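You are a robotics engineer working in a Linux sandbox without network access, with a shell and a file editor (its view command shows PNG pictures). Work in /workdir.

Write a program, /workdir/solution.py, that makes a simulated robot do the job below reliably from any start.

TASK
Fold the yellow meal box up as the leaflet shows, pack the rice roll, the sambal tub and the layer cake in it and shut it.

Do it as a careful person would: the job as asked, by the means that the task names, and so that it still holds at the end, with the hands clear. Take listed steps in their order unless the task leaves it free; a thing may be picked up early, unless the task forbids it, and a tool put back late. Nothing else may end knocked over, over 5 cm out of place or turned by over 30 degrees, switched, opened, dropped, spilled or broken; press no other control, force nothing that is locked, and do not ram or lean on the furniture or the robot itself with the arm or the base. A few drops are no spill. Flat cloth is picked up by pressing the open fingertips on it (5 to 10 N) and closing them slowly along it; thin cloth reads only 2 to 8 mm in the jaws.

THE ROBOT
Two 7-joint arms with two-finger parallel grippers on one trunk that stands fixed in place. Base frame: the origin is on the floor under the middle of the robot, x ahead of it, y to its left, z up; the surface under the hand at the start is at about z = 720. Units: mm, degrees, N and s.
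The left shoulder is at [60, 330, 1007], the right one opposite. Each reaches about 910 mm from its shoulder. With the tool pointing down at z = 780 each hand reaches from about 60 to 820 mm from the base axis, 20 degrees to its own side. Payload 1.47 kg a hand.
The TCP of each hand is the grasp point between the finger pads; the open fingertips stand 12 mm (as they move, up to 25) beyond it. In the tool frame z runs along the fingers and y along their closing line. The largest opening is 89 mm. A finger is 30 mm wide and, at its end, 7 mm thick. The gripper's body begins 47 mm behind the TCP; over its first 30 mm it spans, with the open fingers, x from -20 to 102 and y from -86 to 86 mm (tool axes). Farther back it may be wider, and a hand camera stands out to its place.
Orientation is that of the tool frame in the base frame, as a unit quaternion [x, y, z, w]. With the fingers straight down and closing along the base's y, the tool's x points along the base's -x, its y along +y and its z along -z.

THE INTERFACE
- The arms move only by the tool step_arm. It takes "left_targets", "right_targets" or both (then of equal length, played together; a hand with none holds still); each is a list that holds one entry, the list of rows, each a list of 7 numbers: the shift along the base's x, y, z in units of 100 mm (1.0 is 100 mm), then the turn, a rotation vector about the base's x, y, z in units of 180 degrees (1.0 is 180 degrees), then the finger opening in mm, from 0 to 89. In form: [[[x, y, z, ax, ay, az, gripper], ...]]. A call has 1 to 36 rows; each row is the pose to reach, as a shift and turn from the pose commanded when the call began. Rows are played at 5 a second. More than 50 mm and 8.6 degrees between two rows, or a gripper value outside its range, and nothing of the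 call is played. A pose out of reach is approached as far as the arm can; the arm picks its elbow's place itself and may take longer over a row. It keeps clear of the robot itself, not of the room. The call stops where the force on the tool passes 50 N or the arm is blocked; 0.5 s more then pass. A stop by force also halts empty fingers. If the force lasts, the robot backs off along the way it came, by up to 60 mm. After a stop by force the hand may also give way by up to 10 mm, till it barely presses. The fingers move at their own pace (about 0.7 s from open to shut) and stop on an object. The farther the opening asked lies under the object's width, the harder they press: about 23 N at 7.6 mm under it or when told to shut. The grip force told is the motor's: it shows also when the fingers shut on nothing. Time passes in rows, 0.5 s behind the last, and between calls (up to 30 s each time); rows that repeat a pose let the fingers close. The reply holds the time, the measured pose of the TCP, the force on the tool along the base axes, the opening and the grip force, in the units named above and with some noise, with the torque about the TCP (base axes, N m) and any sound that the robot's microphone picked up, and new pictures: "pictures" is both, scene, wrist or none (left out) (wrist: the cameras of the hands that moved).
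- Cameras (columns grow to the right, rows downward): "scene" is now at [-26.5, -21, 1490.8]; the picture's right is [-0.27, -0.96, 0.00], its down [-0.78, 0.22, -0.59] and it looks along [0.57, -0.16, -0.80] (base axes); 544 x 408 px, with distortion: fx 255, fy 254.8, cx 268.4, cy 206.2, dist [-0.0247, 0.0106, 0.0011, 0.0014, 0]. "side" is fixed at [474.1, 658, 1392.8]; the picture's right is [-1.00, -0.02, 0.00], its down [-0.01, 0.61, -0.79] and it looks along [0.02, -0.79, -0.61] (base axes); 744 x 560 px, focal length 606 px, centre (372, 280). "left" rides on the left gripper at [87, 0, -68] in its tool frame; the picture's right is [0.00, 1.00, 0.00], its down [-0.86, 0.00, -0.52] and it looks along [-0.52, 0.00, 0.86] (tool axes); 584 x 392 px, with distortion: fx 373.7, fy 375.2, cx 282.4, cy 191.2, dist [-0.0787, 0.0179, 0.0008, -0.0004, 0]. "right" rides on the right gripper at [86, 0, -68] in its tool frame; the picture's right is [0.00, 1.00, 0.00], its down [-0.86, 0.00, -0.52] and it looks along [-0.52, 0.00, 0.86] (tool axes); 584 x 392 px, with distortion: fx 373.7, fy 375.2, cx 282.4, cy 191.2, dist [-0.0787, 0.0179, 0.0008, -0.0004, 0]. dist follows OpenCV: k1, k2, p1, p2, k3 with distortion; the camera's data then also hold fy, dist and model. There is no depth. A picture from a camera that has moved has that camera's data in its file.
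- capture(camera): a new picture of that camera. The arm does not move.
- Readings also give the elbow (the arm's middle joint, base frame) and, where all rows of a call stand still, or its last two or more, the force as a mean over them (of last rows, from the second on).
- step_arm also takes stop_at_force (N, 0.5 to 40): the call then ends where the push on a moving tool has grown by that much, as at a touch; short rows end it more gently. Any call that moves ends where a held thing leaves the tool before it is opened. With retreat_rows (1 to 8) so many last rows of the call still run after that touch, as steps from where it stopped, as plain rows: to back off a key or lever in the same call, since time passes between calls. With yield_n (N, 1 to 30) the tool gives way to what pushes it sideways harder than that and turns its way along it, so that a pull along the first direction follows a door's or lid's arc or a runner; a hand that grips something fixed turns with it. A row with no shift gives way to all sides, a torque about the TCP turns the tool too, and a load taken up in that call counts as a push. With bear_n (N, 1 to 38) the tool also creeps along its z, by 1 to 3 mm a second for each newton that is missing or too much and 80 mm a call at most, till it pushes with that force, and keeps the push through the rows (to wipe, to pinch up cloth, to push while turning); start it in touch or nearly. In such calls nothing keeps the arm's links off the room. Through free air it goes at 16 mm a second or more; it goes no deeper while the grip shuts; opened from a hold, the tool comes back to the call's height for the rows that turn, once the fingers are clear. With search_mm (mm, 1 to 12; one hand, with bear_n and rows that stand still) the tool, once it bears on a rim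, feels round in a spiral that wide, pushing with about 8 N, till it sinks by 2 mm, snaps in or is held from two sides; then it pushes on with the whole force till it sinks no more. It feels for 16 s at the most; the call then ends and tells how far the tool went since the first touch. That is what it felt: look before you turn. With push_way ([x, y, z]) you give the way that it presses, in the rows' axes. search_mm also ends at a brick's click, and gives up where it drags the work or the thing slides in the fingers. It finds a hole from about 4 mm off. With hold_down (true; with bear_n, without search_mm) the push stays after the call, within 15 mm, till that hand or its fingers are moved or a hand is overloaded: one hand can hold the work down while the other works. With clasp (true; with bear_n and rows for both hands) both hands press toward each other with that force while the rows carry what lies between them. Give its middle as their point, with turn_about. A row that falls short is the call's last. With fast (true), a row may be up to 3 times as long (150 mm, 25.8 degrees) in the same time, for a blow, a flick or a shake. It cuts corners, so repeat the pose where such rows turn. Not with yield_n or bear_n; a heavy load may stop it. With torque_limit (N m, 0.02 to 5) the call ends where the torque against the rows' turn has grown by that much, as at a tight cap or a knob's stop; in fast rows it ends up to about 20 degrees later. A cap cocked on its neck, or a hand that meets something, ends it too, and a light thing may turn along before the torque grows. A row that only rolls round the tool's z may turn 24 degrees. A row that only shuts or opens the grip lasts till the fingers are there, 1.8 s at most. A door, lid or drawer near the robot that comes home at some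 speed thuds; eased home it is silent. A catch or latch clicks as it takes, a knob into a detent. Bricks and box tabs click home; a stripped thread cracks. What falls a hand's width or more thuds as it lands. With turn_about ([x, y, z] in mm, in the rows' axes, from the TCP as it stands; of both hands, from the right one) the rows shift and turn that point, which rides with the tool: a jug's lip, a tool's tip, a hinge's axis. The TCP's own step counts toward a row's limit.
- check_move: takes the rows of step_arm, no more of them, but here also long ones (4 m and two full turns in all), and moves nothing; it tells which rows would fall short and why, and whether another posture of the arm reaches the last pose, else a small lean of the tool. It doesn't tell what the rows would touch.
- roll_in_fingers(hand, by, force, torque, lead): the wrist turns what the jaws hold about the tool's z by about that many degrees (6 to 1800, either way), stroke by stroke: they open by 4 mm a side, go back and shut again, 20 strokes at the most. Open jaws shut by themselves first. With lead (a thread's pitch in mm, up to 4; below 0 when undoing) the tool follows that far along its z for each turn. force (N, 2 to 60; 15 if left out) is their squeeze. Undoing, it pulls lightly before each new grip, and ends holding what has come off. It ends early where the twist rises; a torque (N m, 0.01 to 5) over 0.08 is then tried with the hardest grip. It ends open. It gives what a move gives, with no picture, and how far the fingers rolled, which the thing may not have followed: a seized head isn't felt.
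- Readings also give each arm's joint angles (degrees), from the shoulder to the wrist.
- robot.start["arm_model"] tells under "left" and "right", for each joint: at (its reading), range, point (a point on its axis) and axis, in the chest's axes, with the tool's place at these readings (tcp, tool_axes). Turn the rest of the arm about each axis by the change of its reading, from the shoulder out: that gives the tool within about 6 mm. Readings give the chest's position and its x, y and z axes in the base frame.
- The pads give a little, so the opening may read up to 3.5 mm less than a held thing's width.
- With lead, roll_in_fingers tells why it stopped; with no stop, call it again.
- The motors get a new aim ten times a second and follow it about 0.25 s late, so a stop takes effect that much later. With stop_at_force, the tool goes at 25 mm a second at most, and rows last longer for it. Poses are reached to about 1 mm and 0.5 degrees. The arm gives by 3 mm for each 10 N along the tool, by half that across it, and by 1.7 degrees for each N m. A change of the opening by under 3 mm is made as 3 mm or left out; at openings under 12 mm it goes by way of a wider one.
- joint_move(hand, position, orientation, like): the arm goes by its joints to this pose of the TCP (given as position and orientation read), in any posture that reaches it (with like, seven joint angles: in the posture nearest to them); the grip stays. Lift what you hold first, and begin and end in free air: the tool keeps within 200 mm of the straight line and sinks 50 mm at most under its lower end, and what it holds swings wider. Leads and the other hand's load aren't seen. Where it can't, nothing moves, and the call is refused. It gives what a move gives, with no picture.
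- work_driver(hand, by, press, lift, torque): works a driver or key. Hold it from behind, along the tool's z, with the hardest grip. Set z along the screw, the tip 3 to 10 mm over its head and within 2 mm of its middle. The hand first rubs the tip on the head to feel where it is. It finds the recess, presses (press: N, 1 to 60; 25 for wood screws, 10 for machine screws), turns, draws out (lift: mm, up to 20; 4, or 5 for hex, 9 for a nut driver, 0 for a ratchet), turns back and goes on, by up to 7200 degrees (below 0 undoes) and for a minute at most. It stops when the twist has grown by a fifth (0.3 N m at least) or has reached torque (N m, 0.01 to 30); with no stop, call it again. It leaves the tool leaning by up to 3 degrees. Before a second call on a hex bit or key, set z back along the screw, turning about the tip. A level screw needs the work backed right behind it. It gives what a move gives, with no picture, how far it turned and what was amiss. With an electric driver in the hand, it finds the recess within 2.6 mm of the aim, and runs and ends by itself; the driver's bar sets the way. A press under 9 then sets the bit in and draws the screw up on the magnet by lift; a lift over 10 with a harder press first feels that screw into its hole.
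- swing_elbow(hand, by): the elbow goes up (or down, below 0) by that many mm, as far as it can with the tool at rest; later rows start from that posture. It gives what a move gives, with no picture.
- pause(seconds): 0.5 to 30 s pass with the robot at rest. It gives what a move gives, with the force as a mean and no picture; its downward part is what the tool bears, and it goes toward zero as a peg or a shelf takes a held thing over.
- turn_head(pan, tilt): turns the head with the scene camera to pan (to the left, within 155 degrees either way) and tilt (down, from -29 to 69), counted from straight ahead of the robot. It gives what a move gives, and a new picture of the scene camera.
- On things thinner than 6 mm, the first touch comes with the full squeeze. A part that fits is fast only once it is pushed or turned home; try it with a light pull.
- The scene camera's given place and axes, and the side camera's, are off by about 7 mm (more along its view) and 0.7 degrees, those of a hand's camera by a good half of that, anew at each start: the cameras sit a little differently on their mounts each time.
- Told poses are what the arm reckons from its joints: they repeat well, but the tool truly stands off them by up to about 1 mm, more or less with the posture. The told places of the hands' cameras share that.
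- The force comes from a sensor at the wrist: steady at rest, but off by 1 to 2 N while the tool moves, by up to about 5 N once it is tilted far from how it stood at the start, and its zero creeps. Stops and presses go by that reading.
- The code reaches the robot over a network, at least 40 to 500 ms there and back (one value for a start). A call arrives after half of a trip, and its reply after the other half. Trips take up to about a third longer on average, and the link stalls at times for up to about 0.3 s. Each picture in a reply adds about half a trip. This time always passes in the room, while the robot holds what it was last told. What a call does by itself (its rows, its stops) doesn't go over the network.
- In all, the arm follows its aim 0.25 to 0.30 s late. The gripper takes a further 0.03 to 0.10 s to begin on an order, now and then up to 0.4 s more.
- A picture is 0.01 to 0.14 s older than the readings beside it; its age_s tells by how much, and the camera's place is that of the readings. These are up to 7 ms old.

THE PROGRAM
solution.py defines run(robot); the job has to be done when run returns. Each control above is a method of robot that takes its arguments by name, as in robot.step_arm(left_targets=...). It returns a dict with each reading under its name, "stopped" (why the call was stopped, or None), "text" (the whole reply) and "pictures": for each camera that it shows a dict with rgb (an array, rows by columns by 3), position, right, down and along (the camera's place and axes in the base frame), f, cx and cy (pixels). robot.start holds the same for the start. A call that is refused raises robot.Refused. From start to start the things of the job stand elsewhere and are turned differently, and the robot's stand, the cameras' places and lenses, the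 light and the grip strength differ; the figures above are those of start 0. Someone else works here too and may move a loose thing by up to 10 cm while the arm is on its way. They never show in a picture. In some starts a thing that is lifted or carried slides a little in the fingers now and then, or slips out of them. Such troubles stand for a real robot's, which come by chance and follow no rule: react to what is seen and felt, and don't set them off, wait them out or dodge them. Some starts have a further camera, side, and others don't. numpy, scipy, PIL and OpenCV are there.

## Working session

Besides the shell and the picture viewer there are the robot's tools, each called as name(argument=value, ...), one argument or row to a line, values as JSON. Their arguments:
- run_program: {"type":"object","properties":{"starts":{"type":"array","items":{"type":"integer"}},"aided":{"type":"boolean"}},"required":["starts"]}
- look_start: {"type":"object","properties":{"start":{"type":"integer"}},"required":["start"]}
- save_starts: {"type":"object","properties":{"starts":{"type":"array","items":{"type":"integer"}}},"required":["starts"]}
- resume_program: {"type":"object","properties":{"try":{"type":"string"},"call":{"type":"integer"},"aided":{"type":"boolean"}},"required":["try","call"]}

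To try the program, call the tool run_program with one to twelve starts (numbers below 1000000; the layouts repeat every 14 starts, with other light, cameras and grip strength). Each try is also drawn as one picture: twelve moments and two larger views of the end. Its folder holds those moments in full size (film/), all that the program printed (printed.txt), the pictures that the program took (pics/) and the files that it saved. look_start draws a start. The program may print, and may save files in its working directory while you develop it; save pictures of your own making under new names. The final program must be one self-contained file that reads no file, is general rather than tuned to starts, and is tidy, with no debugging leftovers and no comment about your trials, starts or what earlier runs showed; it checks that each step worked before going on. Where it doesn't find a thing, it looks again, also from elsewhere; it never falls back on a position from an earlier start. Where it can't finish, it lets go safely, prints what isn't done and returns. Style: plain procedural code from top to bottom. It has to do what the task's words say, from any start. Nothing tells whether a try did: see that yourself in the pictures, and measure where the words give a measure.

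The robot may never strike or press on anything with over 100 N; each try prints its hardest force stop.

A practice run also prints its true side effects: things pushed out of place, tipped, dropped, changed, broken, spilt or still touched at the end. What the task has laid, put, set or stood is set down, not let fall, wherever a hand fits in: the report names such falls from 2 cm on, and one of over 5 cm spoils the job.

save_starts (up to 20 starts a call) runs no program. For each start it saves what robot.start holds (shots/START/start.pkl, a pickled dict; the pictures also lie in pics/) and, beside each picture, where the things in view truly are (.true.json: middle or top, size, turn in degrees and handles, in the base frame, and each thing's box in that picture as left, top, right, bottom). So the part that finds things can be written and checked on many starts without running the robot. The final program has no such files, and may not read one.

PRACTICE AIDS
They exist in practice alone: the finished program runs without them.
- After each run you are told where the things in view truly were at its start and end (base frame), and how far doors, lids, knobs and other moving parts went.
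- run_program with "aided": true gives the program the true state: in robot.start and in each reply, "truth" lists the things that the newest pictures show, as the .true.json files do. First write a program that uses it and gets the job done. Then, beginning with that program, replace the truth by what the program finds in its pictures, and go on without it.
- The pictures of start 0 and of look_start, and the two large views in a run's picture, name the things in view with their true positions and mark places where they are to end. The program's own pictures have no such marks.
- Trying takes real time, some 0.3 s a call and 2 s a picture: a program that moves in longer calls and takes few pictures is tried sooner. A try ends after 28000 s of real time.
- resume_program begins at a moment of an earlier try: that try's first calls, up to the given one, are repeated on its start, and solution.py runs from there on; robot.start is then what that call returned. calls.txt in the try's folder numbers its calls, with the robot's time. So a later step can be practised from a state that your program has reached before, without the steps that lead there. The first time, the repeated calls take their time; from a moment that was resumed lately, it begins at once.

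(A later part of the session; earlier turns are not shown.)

```bash
cd /workdir; cat src/c_steps.py
```

```text
# ---------------------------------------------------------------- folding

def drag_spots(goal, goal_yaw, leftmost):
    """Two places on the blank's middle line, as far apart as they can be while they stay well on the table."""
    def safe(along):
        places = (origin[:2] + along * vec(-sin(yaw), cos(yaw))
                  for origin, yaw in ((BOX['origin'], BOX['yaw']), (goal, goal_yaw)))
        return all(410 < x < 690 and y < leftmost for x, y in places)

    return {'left': next(filter(safe, (300, 250, 215, 185, 150)), 105),
            'right': next(filter(safe, (-170, -105, -50)), -20)}


def lay_out_blank():
    """Slide the blank with two fingertips to where both hands reach all round it."""
    find_box()
    first = STATE.setdefault('first y', BOX['origin'][1])
    goal, goal_yaw = vec(515, min(50, first + 235)), -15

    def tips(height):
        return {hand: tip_pose((0, spots[hand], height), down(yaw - BOX['yaw']))
                for hand, yaw in zip(HANDS, (255, 75))}

    def pressed():
        return {hand: pushing(hand, pose, (0, 0, -10)) for hand, pose in tips(CARD).items()}

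    for _ in range(10):
        spots = drag_spots(goal, goal_yaw, first + 380)
        take_places(**tips(HOVER + 40))
        if look('right', 'left') > 25:
            continue
        if not STATE['touched']:
            go('right', tips(25)['right'])
            if not go('right', tips(-20)['right'], mm=5, stop_at_force=4):
                raise Trouble('the fingers feel no table under the blank')
            BOX['origin'][2] += tip_height('right') - CARD
        origin, yaw = BOX['origin'].copy(), BOX['yaw']
        shift, spin = vec(*(goal - origin[:2]), 0), (goal_yaw - yaw + 180) % 360 - 180
        if STATE['touched'] and np.linalg.norm(shift) < 12 and abs(spin) < 3:
            return
        go_both(*([pose] for pose in tips(12).values()))
        go_both(*([pose] * 2 for pose in pressed().values()), mm=5)
        origin[2] += np.mean([tip_height(hand) for hand in HANDS]) - CARD
        STATE['touched'] = True
        paths = {hand: [] for hand in HANDS}
        # The fingertips creep a little on the card, so they go a little farther than it has to.
        for share in np.linspace(0, 1.1, int(max(np.linalg.norm(shift) / 15, abs(spin) / 4)) + 3):
            BOX.update(origin=origin + shift * share, yaw=yaw + spin * share)
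            for hand, pose in pressed().items():
                paths[hand].append(pose)
        play(paths, stop_at_force=25)
        BOX.update(origin=origin + shift, yaw=yaw + spin)
        go_both(*([raised(AIM[hand], 25)] for hand in HANDS))
    raise Trouble('the blank does not come to its place')


def calibrate_cameras():
    """See the flat blank from several sides with each hand's camera, to learn how the cameras sit."""
    views = []
    for left, right in (((0, 290, 270, 89, 170), (0, -150, 90, 89, 170)),
                        ((110, 230, 180, 89, 130), (-130, -90, 360, 89, 120)),
                        ((-130, 200, 0, 89, 190), (120, -70, 180, 89, 190))):
        take_places(hover(*left), hover(*right))
        views += [take(hand) for hand in HANDS]
    guess = locate(views, {})
    believe(guess)
    MOUNT.update({key: guess[key] for key in MOUNT})
    STATE['calibrated'] = True


def hold_box(hand, look_pose, point, yaw, force, lean=0, panels=()):
    """Hold the box down with the other hand, and see from the working hand how it and some panels stand."""
    other = HANDS[hand == 'left']
    for _ in range(4):
        take_places(**{hand: hover(*look_pose), other: hover(point[0], point[1] - 320 * sin(lean), yaw, 0)})
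        if look(hand, moved={name: BOX['angles'][name] for name in panels}) > 25:
            continue
        press(other, (*point, CARD), yaw, force, lean)
        if look(hand) < 8:
            return
    raise Trouble('the box does not lie still')


def edge_pose(name, along, height, lean=0):
    """The narrow side of the fingers faces a panel's free edge, at a place measured from its hinge."""
    hinge, outward = PANELS[name]['hinge'], PANELS[name]['outward']
    rotation = turn(np.cross(UP, outward), lean) @ down(heading(-outward))
    return tip_pose((*(hinge + outward * along)[:2], height), rotation, x=NARROW)


def crack(hand, name, length, squeeze, angle, lift, seconds=0):
    """Press against the edge of a flat panel and carry it up by friction, so that it stays ajar."""
    outward, holder = PANELS[name]['outward'], STATE['holder'][0]

    def edge(along, height, force):
        return pushing(hand, edge_pose(name, along, height), force, NARROW)

    def raised_edge(by):
        radial, normal = outward * cos(by) + UP * sin(by), UP * cos(by) - outward * sin(by)
        return edge(length * cos(by) + 1.5 * sin(by), floor + length * sin(by) + 1.5 * (1 - cos(by)),
                    normal * lift * min(1, by / 12) - radial * squeeze)

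    travel(**{hand: edge_pose(name, length + 8, 8)})
    free = reading(hand, 'ft_force')
    go(hand, *[edge(length + 6, 0, -UP * 3)] * 2, edge(length + 1, 0, -UP * 3), mm=4)
    floor = max(0, tip_height(hand))
    forces = (2, squeeze / 2, squeeze, squeeze)
    play({hand: [edge(length, floor, -outward * force - UP * 2) for force in forces],
          holder: [holding(outward * force * 0.45) for force in forces]})
    play({hand: [raised_edge(by) for by in np.linspace(angle / 5, angle, 5)] + [raised_edge(angle)] * int(seconds * 5)})
    felt = (reading(hand, 'ft_force') - free) @ box_axes() @ outward
    top = length * sin(angle)
    play({hand: [raised_edge(angle * 0.7), edge_pose(name, length - 3, top * 0.4),
                 edge_pose(name, length + 6, top * 0.3), edge_pose(name, length + 8, 3)],
          holder: [holding(outward * force * 0.45) for force in (squeeze, squeeze / 2, 0, 0)]})
    if felt < squeeze / 5:
        raise Trouble(f'the {name} slid off the fingers')


def bend(hand, name, length, angle, radius, seconds):
    """Push a panel that stands ajar up and over to an angle, hold it there and let it spring back."""
    outward = PANELS[name]['outward']

    def arc(by):
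        pose = edge_pose(name, radius * cos(by) + 1.5 * sin(by), 1.5 + radius * sin(by) - 1.5 * cos(by),
                         np.clip((by - 90) / 2, 0, 15))
        return pushing(hand, pose, (UP * cos(by) - outward * sin(by)) * np.interp(by, (135, 150), (4, 9)), NARROW)

    way = [edge_pose(name, length + 8, 2), edge_pose(name, length + 1, 2)]
    for by, force, drop in ((10, 4, 10), (16, 7, 11), (23, 8, 11), (30, 8, 11), (40, 7, 12), (50, 5, 15),
                            (62, 4, 19), (75, 4, 21)):
        pose = edge_pose(name, length * cos(by) + 1.5 * sin(by), max(2, 1.5 + length * sin(by) - drop))
        way.append(pushing(hand, pose, UP - outward * force, NARROW))
    go(hand, *way, mm=6)
    go(hand, *map(arc, np.linspace(min(90, angle - 10), angle, 9)), mm=8)
    pause(seconds)
    clear = 15 if angle > 120 else 45
    go(hand, *map(arc, np.arange(angle, 89, -15)), edge_pose(name, clear, radius),
       edge_pose(name, clear + 10, radius + 30), mm=15)


def fold_up(name, hand, look_pose, holder, angle, seconds, least):
    """Crease a flat panel until it stands at the least angle by itself; holder is the other hand's spot, yaw and lean."""
    length, ears = PANELS[name]['length'], [ear for ear in PANELS if PANELS[ear]['parent'] == name]
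    hold_box(hand, look_pose, holder[:2], holder[2], 28, holder[3], [name, *ears])
    for _ in range(4):
        if BOX['angles'][name] < 6:
            crack(hand, name, length, 16, 30, 4)
        else:
            travel(**{hand: edge_pose(name, length + 8, 8)})
        bend(hand, name, length, angle, length * 0.79, seconds)
        travel(**{hand: hover(*look_pose)})
        look(hand, moved={name: least + 3, **dict.fromkeys(ears, -30)})
        if BOX['angles'][name] >= least:
            return
        angle = min(angle + np.clip((least + 2 - BOX['angles'][name]) / 0.6, 3, 8), 165)
    raise Trouble(f'the {name} springs back')


def fold_ear(hand, name, yaw, squeeze):
    """Push an ear round with the inner finger, then close the jaws over the ear and its side."""
    side, end = np.sign(PANELS[name]['hinge'][:2])
    rotation = down(yaw)

    def pad(inward, beyond, opening=50, height=22):
        return tip_pose((side * (91.5 - inward), end * (73.3 + beyond), height), rotation, opening,
                        y=-side * np.sign(rotation[0, 1]) * opening / 2)

    travel(**{hand: pad(-56, 50)})
    go(hand, pad(-5, 50), pad(20, 44), pad(36, 30), pad(42, 15), pad(42, 0), pad(36, -14), pad(30, -20), mm=8)
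    for opening, beyond in ((33, -20), (squeeze, -25)):
        go(hand, *[pad(opening - 2, beyond, opening)] * 2)
    pause(5)
    # On the way out the outer finger sets the side upright again.
    go(hand, *[pad(43 + squeeze / 2, -25, 89)] * 4, *[pad(90.5, -25, 89, 40)] * 3, pad(83, -25, 89, 42), mm=8)
    go(hand, pad(83, -25, 89, 95), mm=20)


def fold_ears(end):
    hand, yaw, sign = ('right', 90, -1) if end == 'front' else ('left', 270, 1)
    look_pose, ears = (0, sign * 150, yaw), [f'right {end} ear', f'left {end} ear']
    hold_box(hand, look_pose, (0, -sign * 103), 360 - yaw, 15, panels=ears)
    for name in ears:
        for squeeze in (21, 17, 14):
            if BOX['angles'][name] < 88:
                fold_ear(hand, name, yaw, squeeze)
                travel(**{hand: hover(*look_pose)})
                look(hand, moved={name: 91})
        if BOX['angles'][name] < 84:
            raise Trouble(f'the {name} springs back')


def lock_front():
    """Raise the front wall, roll the inner wall over the ears and work its tabs into their slots."""
    hand = 'right'

    def pad(y, height, lean, opening, behind=0):
        """The leading finger's pad, or its back, at a place; the other finger follows on the outside."""
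        return tip_pose((0, y, height), down(180, lean), opening, y=-opening / 2 - behind)

    def pinch(y, height, lean, opening):
        go(hand, *[(*pad(y, height, lean, opening)[:2], 0)] * 3, mm=6)

    hold_box(hand, (0, -175, 90), (0, 70), 270, 20, lean=-6)
    if BOX['angles']['front wall'] < 6:
        crack(hand, 'front wall', 120, 8, 35, 2.3, seconds=2)
    travel(right=pad(-215, 10, 30, 0, FINGER))
    go(hand, pad(-195, 10, 30, 0, FINGER),
       *[pad(-76.5 - 103 * cos(by) - 1.5 * sin(by), 1.5 + 103 * sin(by), 30, 0, FINGER)
         for by in (8, 15, 22, 30, 40, 50, 60, 70, 80)], mm=12)
    go(hand, *[pad(-92, 104, 25, 54, FINGER)] * 2, pad(-78, 106, 25, 54, FINGER), mm=12)
    go(hand, *[pad(-74 + 46 * sin(by), 63 + 44 * cos(by), 25 - by / 9, 54, FINGER) for by in range(15, 91, 15)], mm=8)
    pause(4)
    for opening, height, lean in ((54, 62, 18), (53, 51, 18), (49, 40, 16), (40, 27, 12), (32, 20, 6), (26, 16, 0)):
        go(hand, *[pad(-78.5 + opening * cos(lean), height, lean, opening)] * 3, mm=6)
    STATE['clicks'] = 0
    for opening, height, lean in ((23, 16, 0), (20, 17, 3), (18, 18, 6), (15, 19, 8), (10, 17, 0)):
        pinch(opening - 78.5, height, lean, opening)
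    # Rocking the pinch lifts the tabs off the base and then pushes the wall's foot over the slots.
    for _ in range(4):
        for opening, height, lean in ((11, 17, -2), (11, 17, -4), (12, 17, -6), (13, 17, -8), (11, 16, -2), (10, 14, 0)):
            pinch(-68.5, height, lean, opening)
        if STATE['clicks'] >= 2:
            break
        for opening, height, lean in ((11, 18, 4), (12, 19, 8), (10, 17, 0)):
            pinch(opening - 78.5, height, lean, opening)
    go(hand, *[pad(-53, 20, 0, 40)] * 3, pad(-53, 100, 0, 40), mm=20)
    take_places(hover(0, 120, 270), hover(0, -120, 90))
    walls = dict.fromkeys(('front wall', 'wall top', 'inner wall'), 90)
    look('left', 'right', moved=walls)
    if STATE['clicks'] < 2 or BOX['angles']['front wall'] < 80:
        raise Trouble('the tabs did not click into their slots')
    press(hand, (0, -73, 61), 90, 25)
    pause(5)
    BOX['angles'].update(walls)


def draw_box_over():
    """Draw the box to the right by its front wall, so that both hands reach the lid."""
    goal = STATE.setdefault('drawn to', BOX['origin'] + vec(0, -110, 0))
    for _ in range(4):
        take_places(hover(0, 220, 270), hover(70, -55, 180))
        if look('right', 'left') > 25:
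            continue
        shift = goal - BOX['origin']
        if np.linalg.norm(shift) < 20:
            return
        start = tip_pose((0, -73, 35), down(180), 36)
        go('right', *[raised(start, 70)] * 4)
        go('right', start, mm=20)
        grip('right', 6)
        go('right', (start[0] + shift, start[1], 6), mm=15)
        grip('right', 36)
        BOX['origin'] += shift
    raise Trouble('the box does not come along')


def under_lid(angle, radius, offset, lean):
    """The back of the left fingertips on a circle round the back wall's crease."""
    point = (0, 76.5 + radius * cos(angle) - offset * sin(angle), 1.5 + radius * sin(angle) + offset * cos(angle))
    return tip_pose(point, down(180, -lean), y=FINGER)


def raise_back_wall():
    """Lift the lid under its flap until the back wall stands, and let it sink back to stand open."""
    hold_box('left', (125, 235, 180, 89, 170), (0, -25), 90, 20, panels=['back wall'])
    travel(height=200, left=under_lid(0, 260, 11, 38))
    go('left', under_lid(0, 211, 11, 38), mm=12)
    go('left', *[under_lid(by, 211, 11, 38) for by in range(3, 98, 4)], mm=15)
    pause(4)
    go('left', *[under_lid(by, 211, 11, 38) for by in range(85, 24, -10)], under_lid(12, 235, 0, 45),
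       under_lid(12, 300, 0, 45), mm=20)
    travel(height=220, left=hover(125, 190, 180, 89, 200))
    pause(8)
    look('left', moved={'back wall': 25, 'lid': 0})
    if BOX['angles']['back wall'] < 17:
        raise Trouble('the back wall falls flat again')


# ---------------------------------------------------------------- packing and shutting

def look_into_box():
    """See the box and what lies in it from above."""
    travel(height=HOVER + 20, right=hover(0, -15, 90, 89, 190))
    view = take('right')
    believe(locate([view], {}))
    return foods_in(view)


def find_food(name):
    """Look for a food beside the box, then in it, then from other sides."""
    level = BOX['origin'][2] + 290
    for pose in ((vec(540, -250, level), down(270), 89), None, hover(110, -130, 180, 89, 220),
                 (vec(600, -330, level), down(220), 89), (vec(450, -330, level), down(320), 89)):
        if pose:
            travel(height=200, right=pose)
        found = foods_in(take('right')) if pose else look_into_box()
        if name in found:
            return
    raise Trouble(f'the {name} is nowhere to be seen')


def room_for_fingers(name, yaw, opening):
    """The least gap between the fingers, set round a food, and the box's walls or the other foods."""
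    things = [rim_places((np.zeros(3),), panel_frames(belief()))[0]]
    for other, (place, turned) in SEEN.items():
        if other != name:
            grid = [(x * FOODS[other]['length'], y * FOODS[other]['width'], 25)
                    for x in np.linspace(-0.5, 0.5, 9) for y in (-0.5, 0, 0.5)]
            things.append(place + grid @ turn(UP, turned).T)
    x, y, z = ((np.concatenate(things) - SEEN[name][0]) @ turn(UP, yaw)).T
    return np.maximum(abs(x) - 15, abs(y) - opening / 2 - FINGER - 0.33 * z)[z > 10].min()


def grasp_of(name):
    """The pose that takes a food across its width, with room for the fingers and the camera off the wall."""
    food, (place, turned) = FOODS[name], SEEN[name]
    yaws = np.arange(60, 330, 15) if food['length'] == food['width'] else turned % 180 + vec(0, 180)

    def merit(choice):
        yaw, opening = choice
        camera_off_wall = place[1] > -330 or 135 <= yaw <= 315
        return min(room_for_fingers(name, yaw, opening), 10) + opening / 2 + 50 * camera_off_wall - abs(yaw - 100) / 100

    yaw, opening = max(((yaw, food['width'] + spare) for yaw in yaws for spare in (10, 16, 24) if yaw > 40), key=merit)
    if room_for_fingers(name, yaw, opening) < -4:
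        raise Trouble(f'the fingers have no room round the {name}')
    return place + UP * (food['height'] + 1 + finger_reach(food['width'] - food['squeeze'])), down(yaw), opening


def pick_up(name):
    """Come over a food, see it once more from near by, and close on it no harder than it needs."""
    food = FOODS[name]
    for back in (25, 25, 70, -10, 45):
        grasp, before = grasp_of(name), SEEN[name][0]
        travel(height=HOVER + 20, right=(grasp[0] + UP * 95 + grasp[1][:, 0] * (back - 25), *grasp[1:]))
        if name in foods_in(take('right')) and np.linalg.norm(SEEN[name][0] - before) < 12:
            break
    else:
        raise Trouble(f'the {name} does not show from near by')
    grasp = grasp_of(name)
    travel(right=raised(grasp, 60))
    go('right', raised(grasp, 35))
    if go('right', grasp, mm=10, stop_at_force=4) and AIM['right'][0][2] > grasp[0][2] + 12:
        raise Trouble(f'the fingers met something over the {name}')
    grip('right', food['width'] + 5)
    for tighter in (0, 3, 6, 9):
        grip('right', food['width'] - food['squeeze'] - tighter)
        pause(0.5)
        if reading('right', 'grip_force') > 1.6:
            STATE['carrying'] = name
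            return
    raise Trouble(f'the fingers missed the {name}')


def put_in(name):
    """Carry a food over the front wall and set it down on the base."""
    food, opening = FOODS[name], AIM['right'][2]
    x, y = food['place']
    height = food['height'] + 76 + finger_reach(opening)
    before_box = max(-190, ((AIM['right'][0] - BOX['origin']) @ box_axes())[1])
    goal = tip_pose((x, y, CARD + food['height'] + 0.5), down(90), opening)
    go('right', raised(AIM['right'], 20), mm=5)
    travel(height=height, right=tip_pose((x, before_box, food['height'] + 76), down(90), opening))
    travel(height=height, right=raised(goal, 15))
    go('right', goal, mm=4)
    STATE['carrying'] = None
    grip('right', food['width'] + 8)
    go('right', raised(AIM['right'], 80), mm=15)


def lies_packed(name):
    x, y, _ = (SEEN[name][0] - BOX['origin']) @ box_axes()
    askew = 0 if name == 'sambal tub' else abs((SEEN[name][1] - BOX['yaw']) % 180 - 90)
    return np.hypot(x - FOODS[name]['place'][0], y - FOODS[name]['place'][1]) < 10 and askew < 15


def pack(name):
    """Bring a food to its place in the box, picking it up again wherever it gets to."""
    lift_hands()
    travel(left=hover(0, 280, 270, 89, 230))
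    find_food(name)
    for _ in range(5):
        if lies_packed(name):
            return
        pick_up(name)
        try:
            put_in(name)
        except Slipped:
            print(f'The {name} slipped out of the fingers.')
            STATE['carrying'] = None
            pause(1)
        if name not in look_into_box():
            find_food(name)
    raise Trouble(f'the {name} does not stay in its place')


def shut_lid():
    """Swing the lid over with the left hand, tuck its flap in with the right and press it home."""
    def on_lid(angle, along, opening):
        point = (0, 76.5 - along * sin(angle) + 1.5 * cos(angle), 59.6 + along * cos(angle) + 1.5 * sin(angle))
        return tip_pose(point, down(180, -38), opening, y=opening / 2 + FINGER)

    def astride(lean, forward=0, downward=0):
        """One finger behind the back wall, the other on the lid."""
        return pushing('left', tip_pose((0, 78, 50), down(180, -lean), 89, y=-44.5), (0, -forward, -downward))

    def ahead(y, height, lean=0, force=0):
        return pushing('right', tip_pose((0, y, height), down(90, lean), x=NARROW), (0, force, 0), NARROW)

    travel(right=hover(0, -60, 90))
    look('right')
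    travel(height=220, left=under_lid(12, 300, 0, 55), right=ahead(-88, 30, 30))
    go_both([under_lid(14, 230, 0, 55), under_lid(16, 180, 0, 55)], [ahead(-78.5, 30, 30)], mm=20)
    go('left', *[under_lid(by, 180, 0, np.interp(by, (40, 80), (55, 38))) for by in range(20, 101, 5)], mm=15)
    for angle, along, opening in ((20, 110, 30), (30, 100, 60), (40, 92, 89), (48, 88, 89), (56, 85, 89)):
        go('left', on_lid(angle, along, opening), mm=8)
    go('left', astride(31), mm=5)
    go('right', ahead(-115, 40, 15), ahead(-118, 95), ahead(-100, 95))
    # The fingers sink along with the flap's edge, which would jam if it had to slide on them.
    for angle, force in ((115, 2), (123, 4), (133, 4), (143, 4), (153, 3), (163, 3), (169, 3)):
        edge_y, edge_z = -50.9 - 51 * sin(angle), 124.5 + 51 * cos(angle)
        go_both([astride(31, force)], [ahead(edge_y, max(66, edge_z - 12), force=force)], mm=3)
    for lean, y in ((28, -62), (25, -63), (22, -65)):
        go_both([astride(lean, 3, 3)], [ahead(y, 66, force=3)], mm=2)
    go_both([astride(21, 2, 3)], [ahead(-90, 68), ahead(-115, 80, 10), ahead(-100, 30, 30), ahead(-78.5, 30, 30)])
    go('left', *[astride(lean, 2, 4) for lean in np.linspace(20, 6, 10)])
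    pause(6)
    go_both([raised(astride(6), 25)], [ahead(-95, 35, 30)], mm=5)
    BOX['angles'].update({'back wall': 88, 'lid': 92, 'lid flap': 87})
    take_places(hover(0, 260, 270), hover(130, -20, 180))
    pause(3)
    look('right', moved={'lid': 92})
    if BOX['angles']['lid'] < 86:
        raise Trouble('the lid stands ajar')


STEPS = (
    ('lay out the blank', lay_out_blank),
    ('calibrate the cameras', calibrate_cameras),
    ('fold up the left side', fold_up, 'left side', 'left', (-140, 0, 0), (55, 0, 180, 0), 154, 7, 88),
    ('fold up the right side', fold_up, 'right side', 'right', (140, 0, 180), (-50, 0, 0, 0), 154, 7, 88),
    ('fold in the front ears', fold_ears, 'front'),
    ('fold in the back ears', fold_ears, 'back'),
    ('fold and lock the front wall', lock_front),
    ('draw the box over', draw_box_over),
    ('crease the left wing', fold_up, 'left lid wing', 'left', (-120, 224, 0), (35, 222, 180, 30), 158, 5, 90),
    ('crease the right wing', fold_up, 'right lid wing', 'left', (120, 224, 180), (-30, 222, 360, 30), 158, 5, 90),
    ('crease the flap', fold_up, 'lid flap', 'left', (120, 265, 180), (0, 215, 360, 30), 92, 3, 42),
    ('raise the back wall', raise_back_wall),
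    ('pack the rice roll', pack, 'rice roll'),
    ('pack the sambal tub', pack, 'sambal tub'),
    ('pack the layer cake', pack, 'layer cake'),
    ('shut the lid', shut_lid),
)


def let_go():
    """Set down what is carried, open the fingers on what they hold, and take both hands up."""
    try:
        if name := STATE['carrying']:
            STATE['carrying'] = None
            go('right', raised(AIM['right'], CARD + FOODS[name]['height'] - tip_height('right')), stop_at_force=2)
        if 2 < reading('right', 'grip_width') < 75:
            grip('right', reading('right', 'grip_width') + 10)
        lift_hands()
    except (Trouble, STATE['robot'].Refused) as why:
        print('The hands could not be taken clear:', why)


def attempt(what, step, *arguments):
    """Try a step up to three times, finding the box anew after a failure; tells whether it worked."""
    for again in range(3):
        try:
            if again:
                find_box()
            step(*arguments)
            return True
        except (Trouble, STATE['robot'].Refused) as why:
            print(f'Trying to {what}: {why}')
            let_go()
    return False


def begin(robot):
    STATE.update(robot=robot, reply=robot.start, clicks=0, holder=None, carrying=None, touched=False, calibrated=False)
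    BOX.update(origin=vec(520, 0, 720), yaw=0.0, angles=dict.fromkeys(PANELS, 0.0))
    for hand in HANDS:
        AIM[hand] = (*measured(hand), min(89.0, float(reading(hand, 'grip_width'))))
        keep_elbow_up(hand)


def run(robot):
    begin(robot)
    for number, step in enumerate(STEPS):
        if not attempt(*step):
            print('Not done:', ', '.join(what for what, *_ in STEPS[number:]))
            return
    print('The box is folded, packed and shut.')
```

```bash
cd /workdir; cat src/b1_box.py src/b2_look.py src/b3_food.py
```

```text
# ---------------------------------------------------------------- the box as a model

def blank_panels():
    """The convex panels of the flat blank, parents first: parent, way out from the crease, and outline."""
    def mirrored(*half):
        return [*half, *((-x, y) for x, y in half[::-1])]

    shapes = {
        'base': (None, (0, 1), mirrored((91.5, -76.5), (91.5, 76.5))),
        'front wall': ('base', (0, -1), mirrored((92.3, -76.5), (92.3, -134.6))),
        'wall top': ('front wall', (0, -1), mirrored((88.8, -134.6), (88.8, -141.5))),
        'inner wall': ('wall top', (0, -1), mirrored((88.8, -141.5), (86, -196.8))),
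        'back wall': ('base', (0, 1), mirrored((92.3, 76.5), (92.3, 135))),
        'lid': ('back wall', (0, 1), mirrored((87.5, 135), (87.5, 277.7))),
        'lid flap': ('lid', (0, 1), mirrored((82.5, 277.7), (70.7, 328))),
    }
    wing = vec((87.5, 141), (103.5, 147.2), (116, 160.1), (126.8, 176.2), (137, 196.5), (137, 252.2), (87.5, 271.8))
    ear = vec((95.3, 0), (95.3, 59.2), (137.5, 59.2), (147.5, 39.5), (147.5, 0))
    for side, x in (('left', -1), ('right', 1)):
        shapes[f'{side} lid wing'] = 'lid', (x, 0), wing * (x, 1)
        shapes[f'{side} side'] = 'base', (x, 0), vec((91.5, -73.3), (149.5, -73.3), (149.5, 75), (91.5, 75)) * (x, 1)
        for end, y, crease in (('front', -1, -73.3), ('back', 1, 75)):
            shapes[f'{side} {end} ear'] = f'{side} side', (0, y), ear * (x, y) + (0, crease)
    panels = {}
    for name, (parent, outward, outline) in shapes.items():
        outline, outward = np.array(outline, float), vec(*outward)
        reach = outline @ outward
        middle = outline[reach == reach.max()].mean(0)
        normals = (np.roll(outline, -1, 0) - outline)[:, ::-1] * (1, -1)
        normals *= np.sign(normals[0] @ (outline[0] - outline.mean(0))) / np.linalg.norm(normals, axis=1)[:, None]
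        panels[name] = dict(parent=parent, outward=vec(*outward, 0), length=np.ptp(reach), outline=outline,
                            hinge=vec(*(middle - outward * np.ptp(reach)), CARD / 2),
                            normals=normals, limits=(normals * outline).sum(1))
    return panels


def within(panel, points):
    return (points @ panel['normals'].T <= panel['limits']).all(-1)


def rim_points():
    """Points all round each panel: its number, the place, the way out, and whether the card is cut there."""
    rim = []
    for number, panel in enumerate(PANELS.values()):
        for start, end, normal in zip(panel['outline'], np.roll(panel['outline'], -1, 0), panel['normals']):
            count = max(1, int(np.linalg.norm(end - start) / 4))
            for point in start + np.outer(np.arange(0.5, count) / count, end - start):
                cut = not any(within(other, point + normal) for other in PANELS.values())
                on_tab = point[1] < -196 and 30 < abs(point[0]) < 70
                if not on_tab:
                    rim.append((number, (*point, CARD / 2), (*normal, 0), cut))
    return dict(zip(('panel', 'point', 'outward', 'cut'), map(np.array, zip(*rim))))


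PANELS = blank_panels()
RIM = rim_points()
PLACE = {'x': 10, 'y': 10, 'yaw': 4}
MOUNT = {(camera, axis): 0.0 for camera in (*HANDS, 'scene') for axis in range(6)}
MOUNT_PLAY = {(hand, axis): 4 if axis < 3 else 0.4 for hand in HANDS for axis in range(6)}


def belief():
    """What is known of the box and of how the cameras sit, as one set of numbers to be fitted."""
    return {'x': BOX['origin'][0], 'y': BOX['origin'][1], 'yaw': BOX['yaw'], **BOX['angles'], **MOUNT}


def panel_frames(guess):
    """Rotations and shifts that take each panel from the flat blank to the base frame."""
    frames = {None: (turn(UP, guess['yaw']), vec(guess['x'], guess['y'], BOX['origin'][2]))}
    for name, panel in PANELS.items():
        rotation, shift = frames[panel['parent']]
        folded = rotation @ turn((panel['outward'][1], -panel['outward'][0], 0), guess[name])
        frames[name] = folded, shift + (rotation - folded) @ panel['hinge']
    return [np.array([frames[name][part] for name in PANELS]) for part in (0, 1)]


def panel_outlines(guess):
    return [np.c_[panel['outline'], np.full(len(panel['outline']), CARD / 2)] @ rotation.T + shift
            for panel, rotation, shift in zip(PANELS.values(), *panel_frames(guess))]


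# ---------------------------------------------------------------- seeing

def square(size):
    return np.ones((size, size), np.uint8)


def view_of(camera, picture):
    """A picture freed of distortion, with how yellow it is and where black fingers hide things."""
    lens = np.array([[picture['f'], 0, picture['cx']], [0, picture.get('fy', picture['f']), picture['cy']], [0, 0, 1]])
    rgb = cv2.undistort(np.asarray(picture['rgb'], np.float32), lens, vec(*picture.get('dist', (0, 0, 0, 0))))
    rgb = cv2.GaussianBlur(rgb, (0, 0), 0.6)
    warm, blue = rgb[..., :2].min(-1), rgb[..., 2]
    yellow = warm - blue > 0.3 * (warm + blue) + 8
    black = cv2.morphologyEx(np.uint8(~yellow & (rgb.max(-1) < 62)), cv2.MORPH_OPEN, square(9))
    return dict(camera=camera, lens=lens, rgb=rgb, position=vec(*picture['position']),
                axes=np.array([picture[name] for name in ('right', 'down', 'along')], float),
                yellowness=warm - blue, yellow=yellow, black=black > 0)


def take(camera):
    return view_of(camera, STATE['robot'].capture(camera=camera)['pictures'][camera])


def eye_of(view, guess):
    """The camera's place, and the matrix that takes directions to pixels."""
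    mount = vec(*(guess[view['camera'], axis] for axis in range(6)))
    return view['position'] + mount[:3] @ view['axes'], view['lens'] @ turn(mount[3:], 1) @ view['axes']


def project(eye, points):
    seen = (points - eye[0]) @ eye[1].T
    return seen[..., :2] / np.maximum(seen[..., 2:], 20)


def rays(eye, pixels):
    return np.c_[pixels, np.ones(len(pixels))] @ np.linalg.inv(eye[1]).T


def on_level(view, pixels, height):
    eye = eye_of(view, MOUNT)
    ways = rays(eye, pixels)
    return eye[0] + ways * (BOX['origin'][2] + height - eye[0][2]) / ways[:, 2:]


def sample(image, pixels):
    pixels = np.float32(pixels)
    return cv2.remap(np.float32(image), pixels[..., 0], pixels[..., 1], cv2.INTER_LINEAR, None, cv2.BORDER_REPLICATE)


def covered(eye, polygons, shape, scale):
    """The pixels that convex polygons cover in a picture made smaller by a scale."""
    mask = np.zeros(shape, np.uint8)
    for polygon in polygons:
        cv2.fillConvexPoly(mask, np.int32(((project(eye, polygon) + 0.5) / scale - 0.5) * 8), 1, shift=3)
    return mask > 0


def climb(merit, guess, steps, halvings):
    """Change the numbers named in steps as long as the merit grows, by ever smaller steps."""
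    best = merit(guess)
    for share in 0.5 ** np.arange(halvings):
        for _ in range(12):
            trials = [{**guess, key: guess[key] + sign * step * share} for key, step in steps.items() for sign in (-1, 1)]
            merits = list(map(merit, trials))
            if max(merits) <= best:
                break
            best, guess = max(merits), trials[np.argmax(merits)]
    return guess


def area_merit(views, scale):
    """A function that tells how well a guess covers the yellow in the pictures, and nothing else."""
    weights = [cv2.resize(np.where(view['yellow'], 1.0, -0.6 * ~view['black']), None, fx=1 / scale, fy=1 / scale,
                          interpolation=cv2.INTER_AREA) for view in views]

    def merit(guess):
        outlines = panel_outlines(guess)
        return sum(weight[covered(eye_of(view, guess), outlines, weight.shape, scale)].sum()
                   for view, weight in zip(views, weights)) * scale ** 2

    return merit


def rim_places(eye, frames):
    """The rim points on the faces that the camera sees, and the panels' normals there."""
    rotations, shifts = (part[RIM['panel']] for part in frames)
    points, normals = np.einsum('nij,nj->ni', rotations, RIM['point']) + shifts, rotations[:, :, 2]
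    return points + normals * np.sign(((eye[0] - points) * normals).sum(1))[:, None] * CARD / 2, normals


def panel_depths(eye, frames, pixels):
    """For each panel, how far from the camera the pixels' rays meet it."""
    depths = []
    for panel, rotation, shift in zip(PANELS.values(), *frames):
        start, ways = (eye[0] - shift) @ rotation, rays(eye, pixels) @ rotation
        depth = (CARD * (start[2] > CARD / 2) - start[2]) / (ways[:, 2] + 1e-12)
        depths.append(np.where((depth > 0) & within(panel, start[:2] + ways[:, :2] * depth[:, None]), depth, np.inf))
    return np.array(depths)


def find_edges(view, guess, reach, left_out=()):
    """Where the yellow ends near the rim points that should show as edges.

    Gives the points' numbers, their pixels, their way out in the picture, how many pixels farther out
    the edge lies, and whether there is one.
    """
    eye, frames = eye_of(view, guess), panel_frames(guess)
    points, normals = rim_places(eye, frames)
    outward = np.einsum('nij,nj->ni', frames[0][RIM['panel']], RIM['outward'])
    pixels = project(eye, points)
    ways = (project(eye, points + np.cross(normals, outward)) - pixels)[:, ::-1] * (1, -1)
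    ways *= np.sign(((project(eye, points + outward) - pixels) * ways).sum(1))[:, None]
    ways /= np.linalg.norm(ways, axis=1)[:, None] + 1e-9
    sight = (eye[0] - points) / np.linalg.norm(eye[0] - points, axis=1)[:, None]
    inner, outer = (panel_depths(eye, frames, pixels + ways * by) for by in (-3, 4))
    own = inner[RIM['panel'], np.arange(len(points))]
    # An edge shows against the room, or against other panels where its dark cut faces the camera.
    shows = np.isinf(outer.min(0)) | RIM['cut'] & ((sight * outward).sum(1) > 0.4)
    shows &= abs((sight * normals).sum(1)) > 0.22
    shows &= np.isfinite(own) & (own <= inner.min(0)) & (outer.min(0) > own - 6)
    shows &= ((pixels > 6) & (pixels < vec(*view['yellow'].shape[::-1]) - 7)).all(1)
    shows &= sample(view['black'], (pixels - ways * 4)[:, None])[:, 0] == 0
    shows &= ~np.isin(RIM['panel'], [list(PANELS).index(name) for name in left_out])
    numbers, offsets = np.flatnonzero(shows), np.arange(-reach - 1.5, reach + 1.6, 0.5)
    profile = sample(view['yellowness'], pixels[:, None] + ways[:, None] * offsets[:, None])[shows]
    drop, each = profile[:, :-4] - profile[:, 4:], np.arange(len(numbers))
    at = np.argmax(drop[:, 1:-1] * (1 - 0.5 * (offsets[3:-3] / reach) ** 2), 1) + 1
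    before, peak, after = (drop[each, at + by] for by in (-1, 0, 1))
    fine = np.clip((before - after) / np.minimum(before + after - 2 * peak, -1e-6) / 4, -0.5, 0.5)
    found = (peak > 0.22 * profile[each, at] + 4) & (profile[each, at] > 25)
    return numbers, pixels[shows], ways[shows], offsets[at + 2] + fine, found


def edge_count(views, guess, slack, left_out=()):
    """How many rim points have an edge where the guess puts them, and how many should."""
    edges = [find_edges(view, guess, slack + 2, left_out) for view in views]
    met = [found & (abs(off) < slack) for *_, off, found in edges]
    return sum(map(np.sum, met)), sum(map(len, met))


def fit_edges(views, guess, spreads, left_out=()):
    """Change the numbers named in spreads, by about so much at most, till the rim lies on the edges."""
    def misses(trial):
        frames = panel_frames(trial)
        eyes = [eye_of(view, trial) for view in views]
        return np.concatenate([(((project(eye, rim_places(eye, frames)[0][numbers]) - pixels) * ways).sum(1) - off)[found]
                               for eye, (numbers, pixels, ways, off, found) in zip(eyes, edges)])

    first, prior = guess, 2 / vec(*spreads.values()) ** 2
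    for reach in (12, 8, 5, 3, 3):
        edges = [find_edges(view, guess, reach, left_out) for view in views]
        miss = misses(guess)
        slopes = np.array([(misses({**guess, key: guess[key] + 0.01}) - miss) / 0.01 for key in spreads])
        drift, step = vec(*(guess[key] - first[key] for key in spreads)), np.zeros(len(spreads))
        for _ in range(6):
            weighted = slopes / (1 + ((miss + step @ slopes) * 4 / reach) ** 2)
            step = -np.linalg.solve(weighted @ slopes.T + np.diag(prior), weighted @ miss + prior * drift)
        guess = {**guess, **{key: guess[key] + change for key, change in zip(spreads, step)}}
    return guess


def believe(guess):
    """Keep a fitted guess; tells how far the box is from where it was thought to be."""
    shift = np.hypot(guess['x'] - BOX['origin'][0], guess['y'] - BOX['origin'][1])
    shift += 2 * abs((guess['yaw'] - BOX['yaw'] + 180) % 360 - 180)
    BOX.update(origin=vec(guess['x'], guess['y'], BOX['origin'][2]), yaw=(guess['yaw'] + 180) % 360 - 180,
               angles={name: guess[name] for name in PANELS})
    return shift


def blobs(mask, least):
    """The pixels of each connected patch of a mask, largest first."""
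    _, labels, stats, _ = cv2.connectedComponentsWithStats(np.uint8(mask))
    return [np.argwhere(labels == label)[:, ::-1] for label in np.argsort(-stats[:, 4])
            if label and stats[label, 4] >= least]


def box_from_afar(view):
    """The box's rough place in a picture that shows most of it, or None."""
    for pixels in blobs(view['yellow'], 800)[:2]:
        merit, middle = area_merit([view], 2), on_level(view, pixels, CARD).mean(0)
        guesses = []
        for yaw in range(-180, 180, 15):
            guess = {**belief(), 'x': 0, 'y': 0, 'yaw': yaw}
            x, y, _ = middle - np.concatenate(panel_outlines(guess)).mean(0)
            guesses.append({**guess, 'x': x, 'y': y})
        best = max((climb(merit, guess, {'x': 24, 'y': 24, 'yaw': 8}, 4) for guess in sorted(guesses, key=merit)[-8:]),
                   key=merit)
        cover = covered(eye_of(view, best), panel_outlines(best), view['yellow'].shape, 1)
        if cover[pixels[:, 1], pixels[:, 0]].mean() > 0.88 and view['yellow'][cover].mean() > 0.6:
            return best
    return None


def find_box():
    """Find the box with the head camera; if it does not show, take the hands aside and turn the head."""
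    guess = box_from_afar(take('scene'))
    for pan, tilt in ((0, 55), (-25, 50), (25, 50)):
        if guess is None:
            lift_hands()
            travel(height=250, left=(vec(420, 400, 1000), down(270), 89), right=(vec(420, -330, 1000), down(90), 89))
            note(STATE['robot'].turn_head(pan=pan, tilt=tilt))
            guess = box_from_afar(take('scene'))
    if guess is None:
        raise Trouble('the box is nowhere to be seen')
    believe(guess)


def fit_box(views, guess, moved):
    """Fit the box's place, sweep each moved panel through its range, then fit all of that together."""
    area = area_merit(views, 4)
    unsure = [name for name in PANELS if {name, PANELS[name]['parent']} & set(moved)]
    spreads = PLACE if STATE['calibrated'] else {**PLACE, **MOUNT_PLAY}
    guess = fit_edges(views, guess, spreads, unsure)
    for index, name in enumerate(moved):
        def merit(trial):
            met, due = edge_count(views, trial, 2.5, list(moved)[index + 1:])
            return met - 0.4 * (due - met) + area(trial) / 150 - abs(trial[name] - moved[name]) / 20

        guess = max(({**guess, name: angle} for angle in np.arange(-72.0, 170, 3)), key=merit)
    return fit_edges(views, guess, {**spreads, **dict.fromkeys(moved, 3)})


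def locate(views, moved):
    """The box as the pictures show it: near where it was, or else wherever the yellow has gone."""
    def support(trial):
        met, due = edge_count(views, trial, 1.5)
        return met / max(due, 50)

    guess = {**belief(), **moved}
    best = fit_box(views, guess, moved)
    if support(best) < 0.75:
        area = area_merit(views, 4)
        starts = [{**guess, 'x': guess['x'] + x, 'y': guess['y'] + y, 'yaw': guess['yaw'] + yaw}
                  for x in (-70, 0, 70) for y in (-70, 0, 70) for yaw in (-20, 0, 20)]
        rough = max((climb(area, start, {'x': 24, 'y': 24, 'yaw': 8}, 5) for start in sorted(starts, key=area)[-5:]),
                    key=area)
        best = max(best, fit_box(views, rough, moved), key=support)
    if support(best) < 0.5:
        raise Trouble('the box does not look as it should')
    return best


def look(*hands, moved=None):
    """See the box from the hands. moved names panels that were folded, with the angles to be expected."""
    return believe(locate([take(hand) for hand in hands], moved or {}))


def solid(*layers):
    """The corners of a solid that is given as rectangles: half length, half width, height."""
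    return vec(*((x * length, y * width, z) for length, width, z in layers for x in (-1, 1) for y in (-1, 1)))


# For each food: its width and how far the jaws close under that, how high over its foot the fingertips
# take it, its place in the box, and the shape of the part that has its colour.
FOODS = {
    'rice roll': dict(length=90, width=39, squeeze=5, height=4, place=(-32, 0),
                      shape=solid((35, 12, 1), (35, 19.5, 8), (45, 10, 8), (45, 10, 21), (35, 19.5, 21), (35, 11, 29))),
    'sambal tub': dict(length=47, width=47, squeeze=4, height=12, place=(33, 38),
                       shape=vec(*((19.7 * cos(angle), 19.7 * sin(angle), 28) for angle in range(0, 360, 15)))),
    'layer cake': dict(length=60, width=36, squeeze=5, height=6, place=(33, -24),
                       shape=solid((30, 18, 25), (30, 18, 28))),
}
SEEN = {}            # where each food was last seen: the middle of its foot, and its yaw


def food_patches(view):
    """For each food, the patches of pixels that have its colour: green leaf, red lid, pink icing."""
    def opened(mask, size):
        return cv2.morphologyEx(np.uint8(mask), cv2.MORPH_OPEN, square(size))

    red, green, blue = view['rgb'].transpose(2, 0, 1)
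    tone = (blue - green) / np.maximum(red - green, 1)
    ruddy = (red > 1.4 * green + 12) & (tone > -0.3)
    leaf = (green > 1.02 * red) & (1.8 * green > red + blue + 3) & (cv2.dilate(np.uint8(ruddy), square(7)) == 0)
    return {'rice roll': blobs(cv2.morphologyEx(opened(leaf, 3), cv2.MORPH_CLOSE, square(13)), 200),
            'sambal tub': [pixels for pixels in blobs(opened(ruddy, 3), 200)
                           if np.median(tone[pixels[:, 1], pixels[:, 0]]) < 0.05],
            'layer cake': blobs(opened(ruddy & (tone > 0.04), 7), 200)}


def fit_food(view, pixels, shape):
    """Lay a shape over a patch of pixels; gives how well they match, its place and its yaw."""
    def merit(guess):
        points = shape @ turn(UP, guess['yaw']).T + (guess['x'], guess['y'], foot)
        outline = cv2.convexHull(np.float32(project(eye, points)))
        common = cv2.intersectConvexConvex(outline, patch)[0]
        return common / (cv2.contourArea(outline) + cv2.contourArea(patch) - common)

    eye, foot = eye_of(view, MOUNT), BOX['origin'][2] + CARD
    patch = cv2.convexHull(np.float32(np.concatenate([pixels - 0.4, pixels + 0.4])))
    x, y, _ = on_level(view, patch[:, 0], CARD + shape[:, 2].mean()).mean(0)
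    rough = max(({'x': x, 'y': y, 'yaw': yaw} for yaw in range(0, 180, 15)), key=merit)
    best = climb(merit, rough, {'x': 4, 'y': 4, 'yaw': 6}, 5)
    return merit(best), vec(best['x'], best['y'], foot), best['yaw']


def foods_in(view):
    """The foods that a picture shows on the table or in the box; they are also kept in SEEN."""
    found = {}
    for name, patches in food_patches(view).items():
        fits = [fit_food(view, pixels, FOODS[name]['shape']) for pixels in patches[:5]]
        fits = [fit for fit in fits if fit[0] > 0.72 and 280 < fit[1][0] < 820 and abs(fit[1][1]) < 780]
        if fits:
            found[name] = max(fits, key=lambda fit: fit[0])[1:]
    SEEN.update(found)
    return found
```

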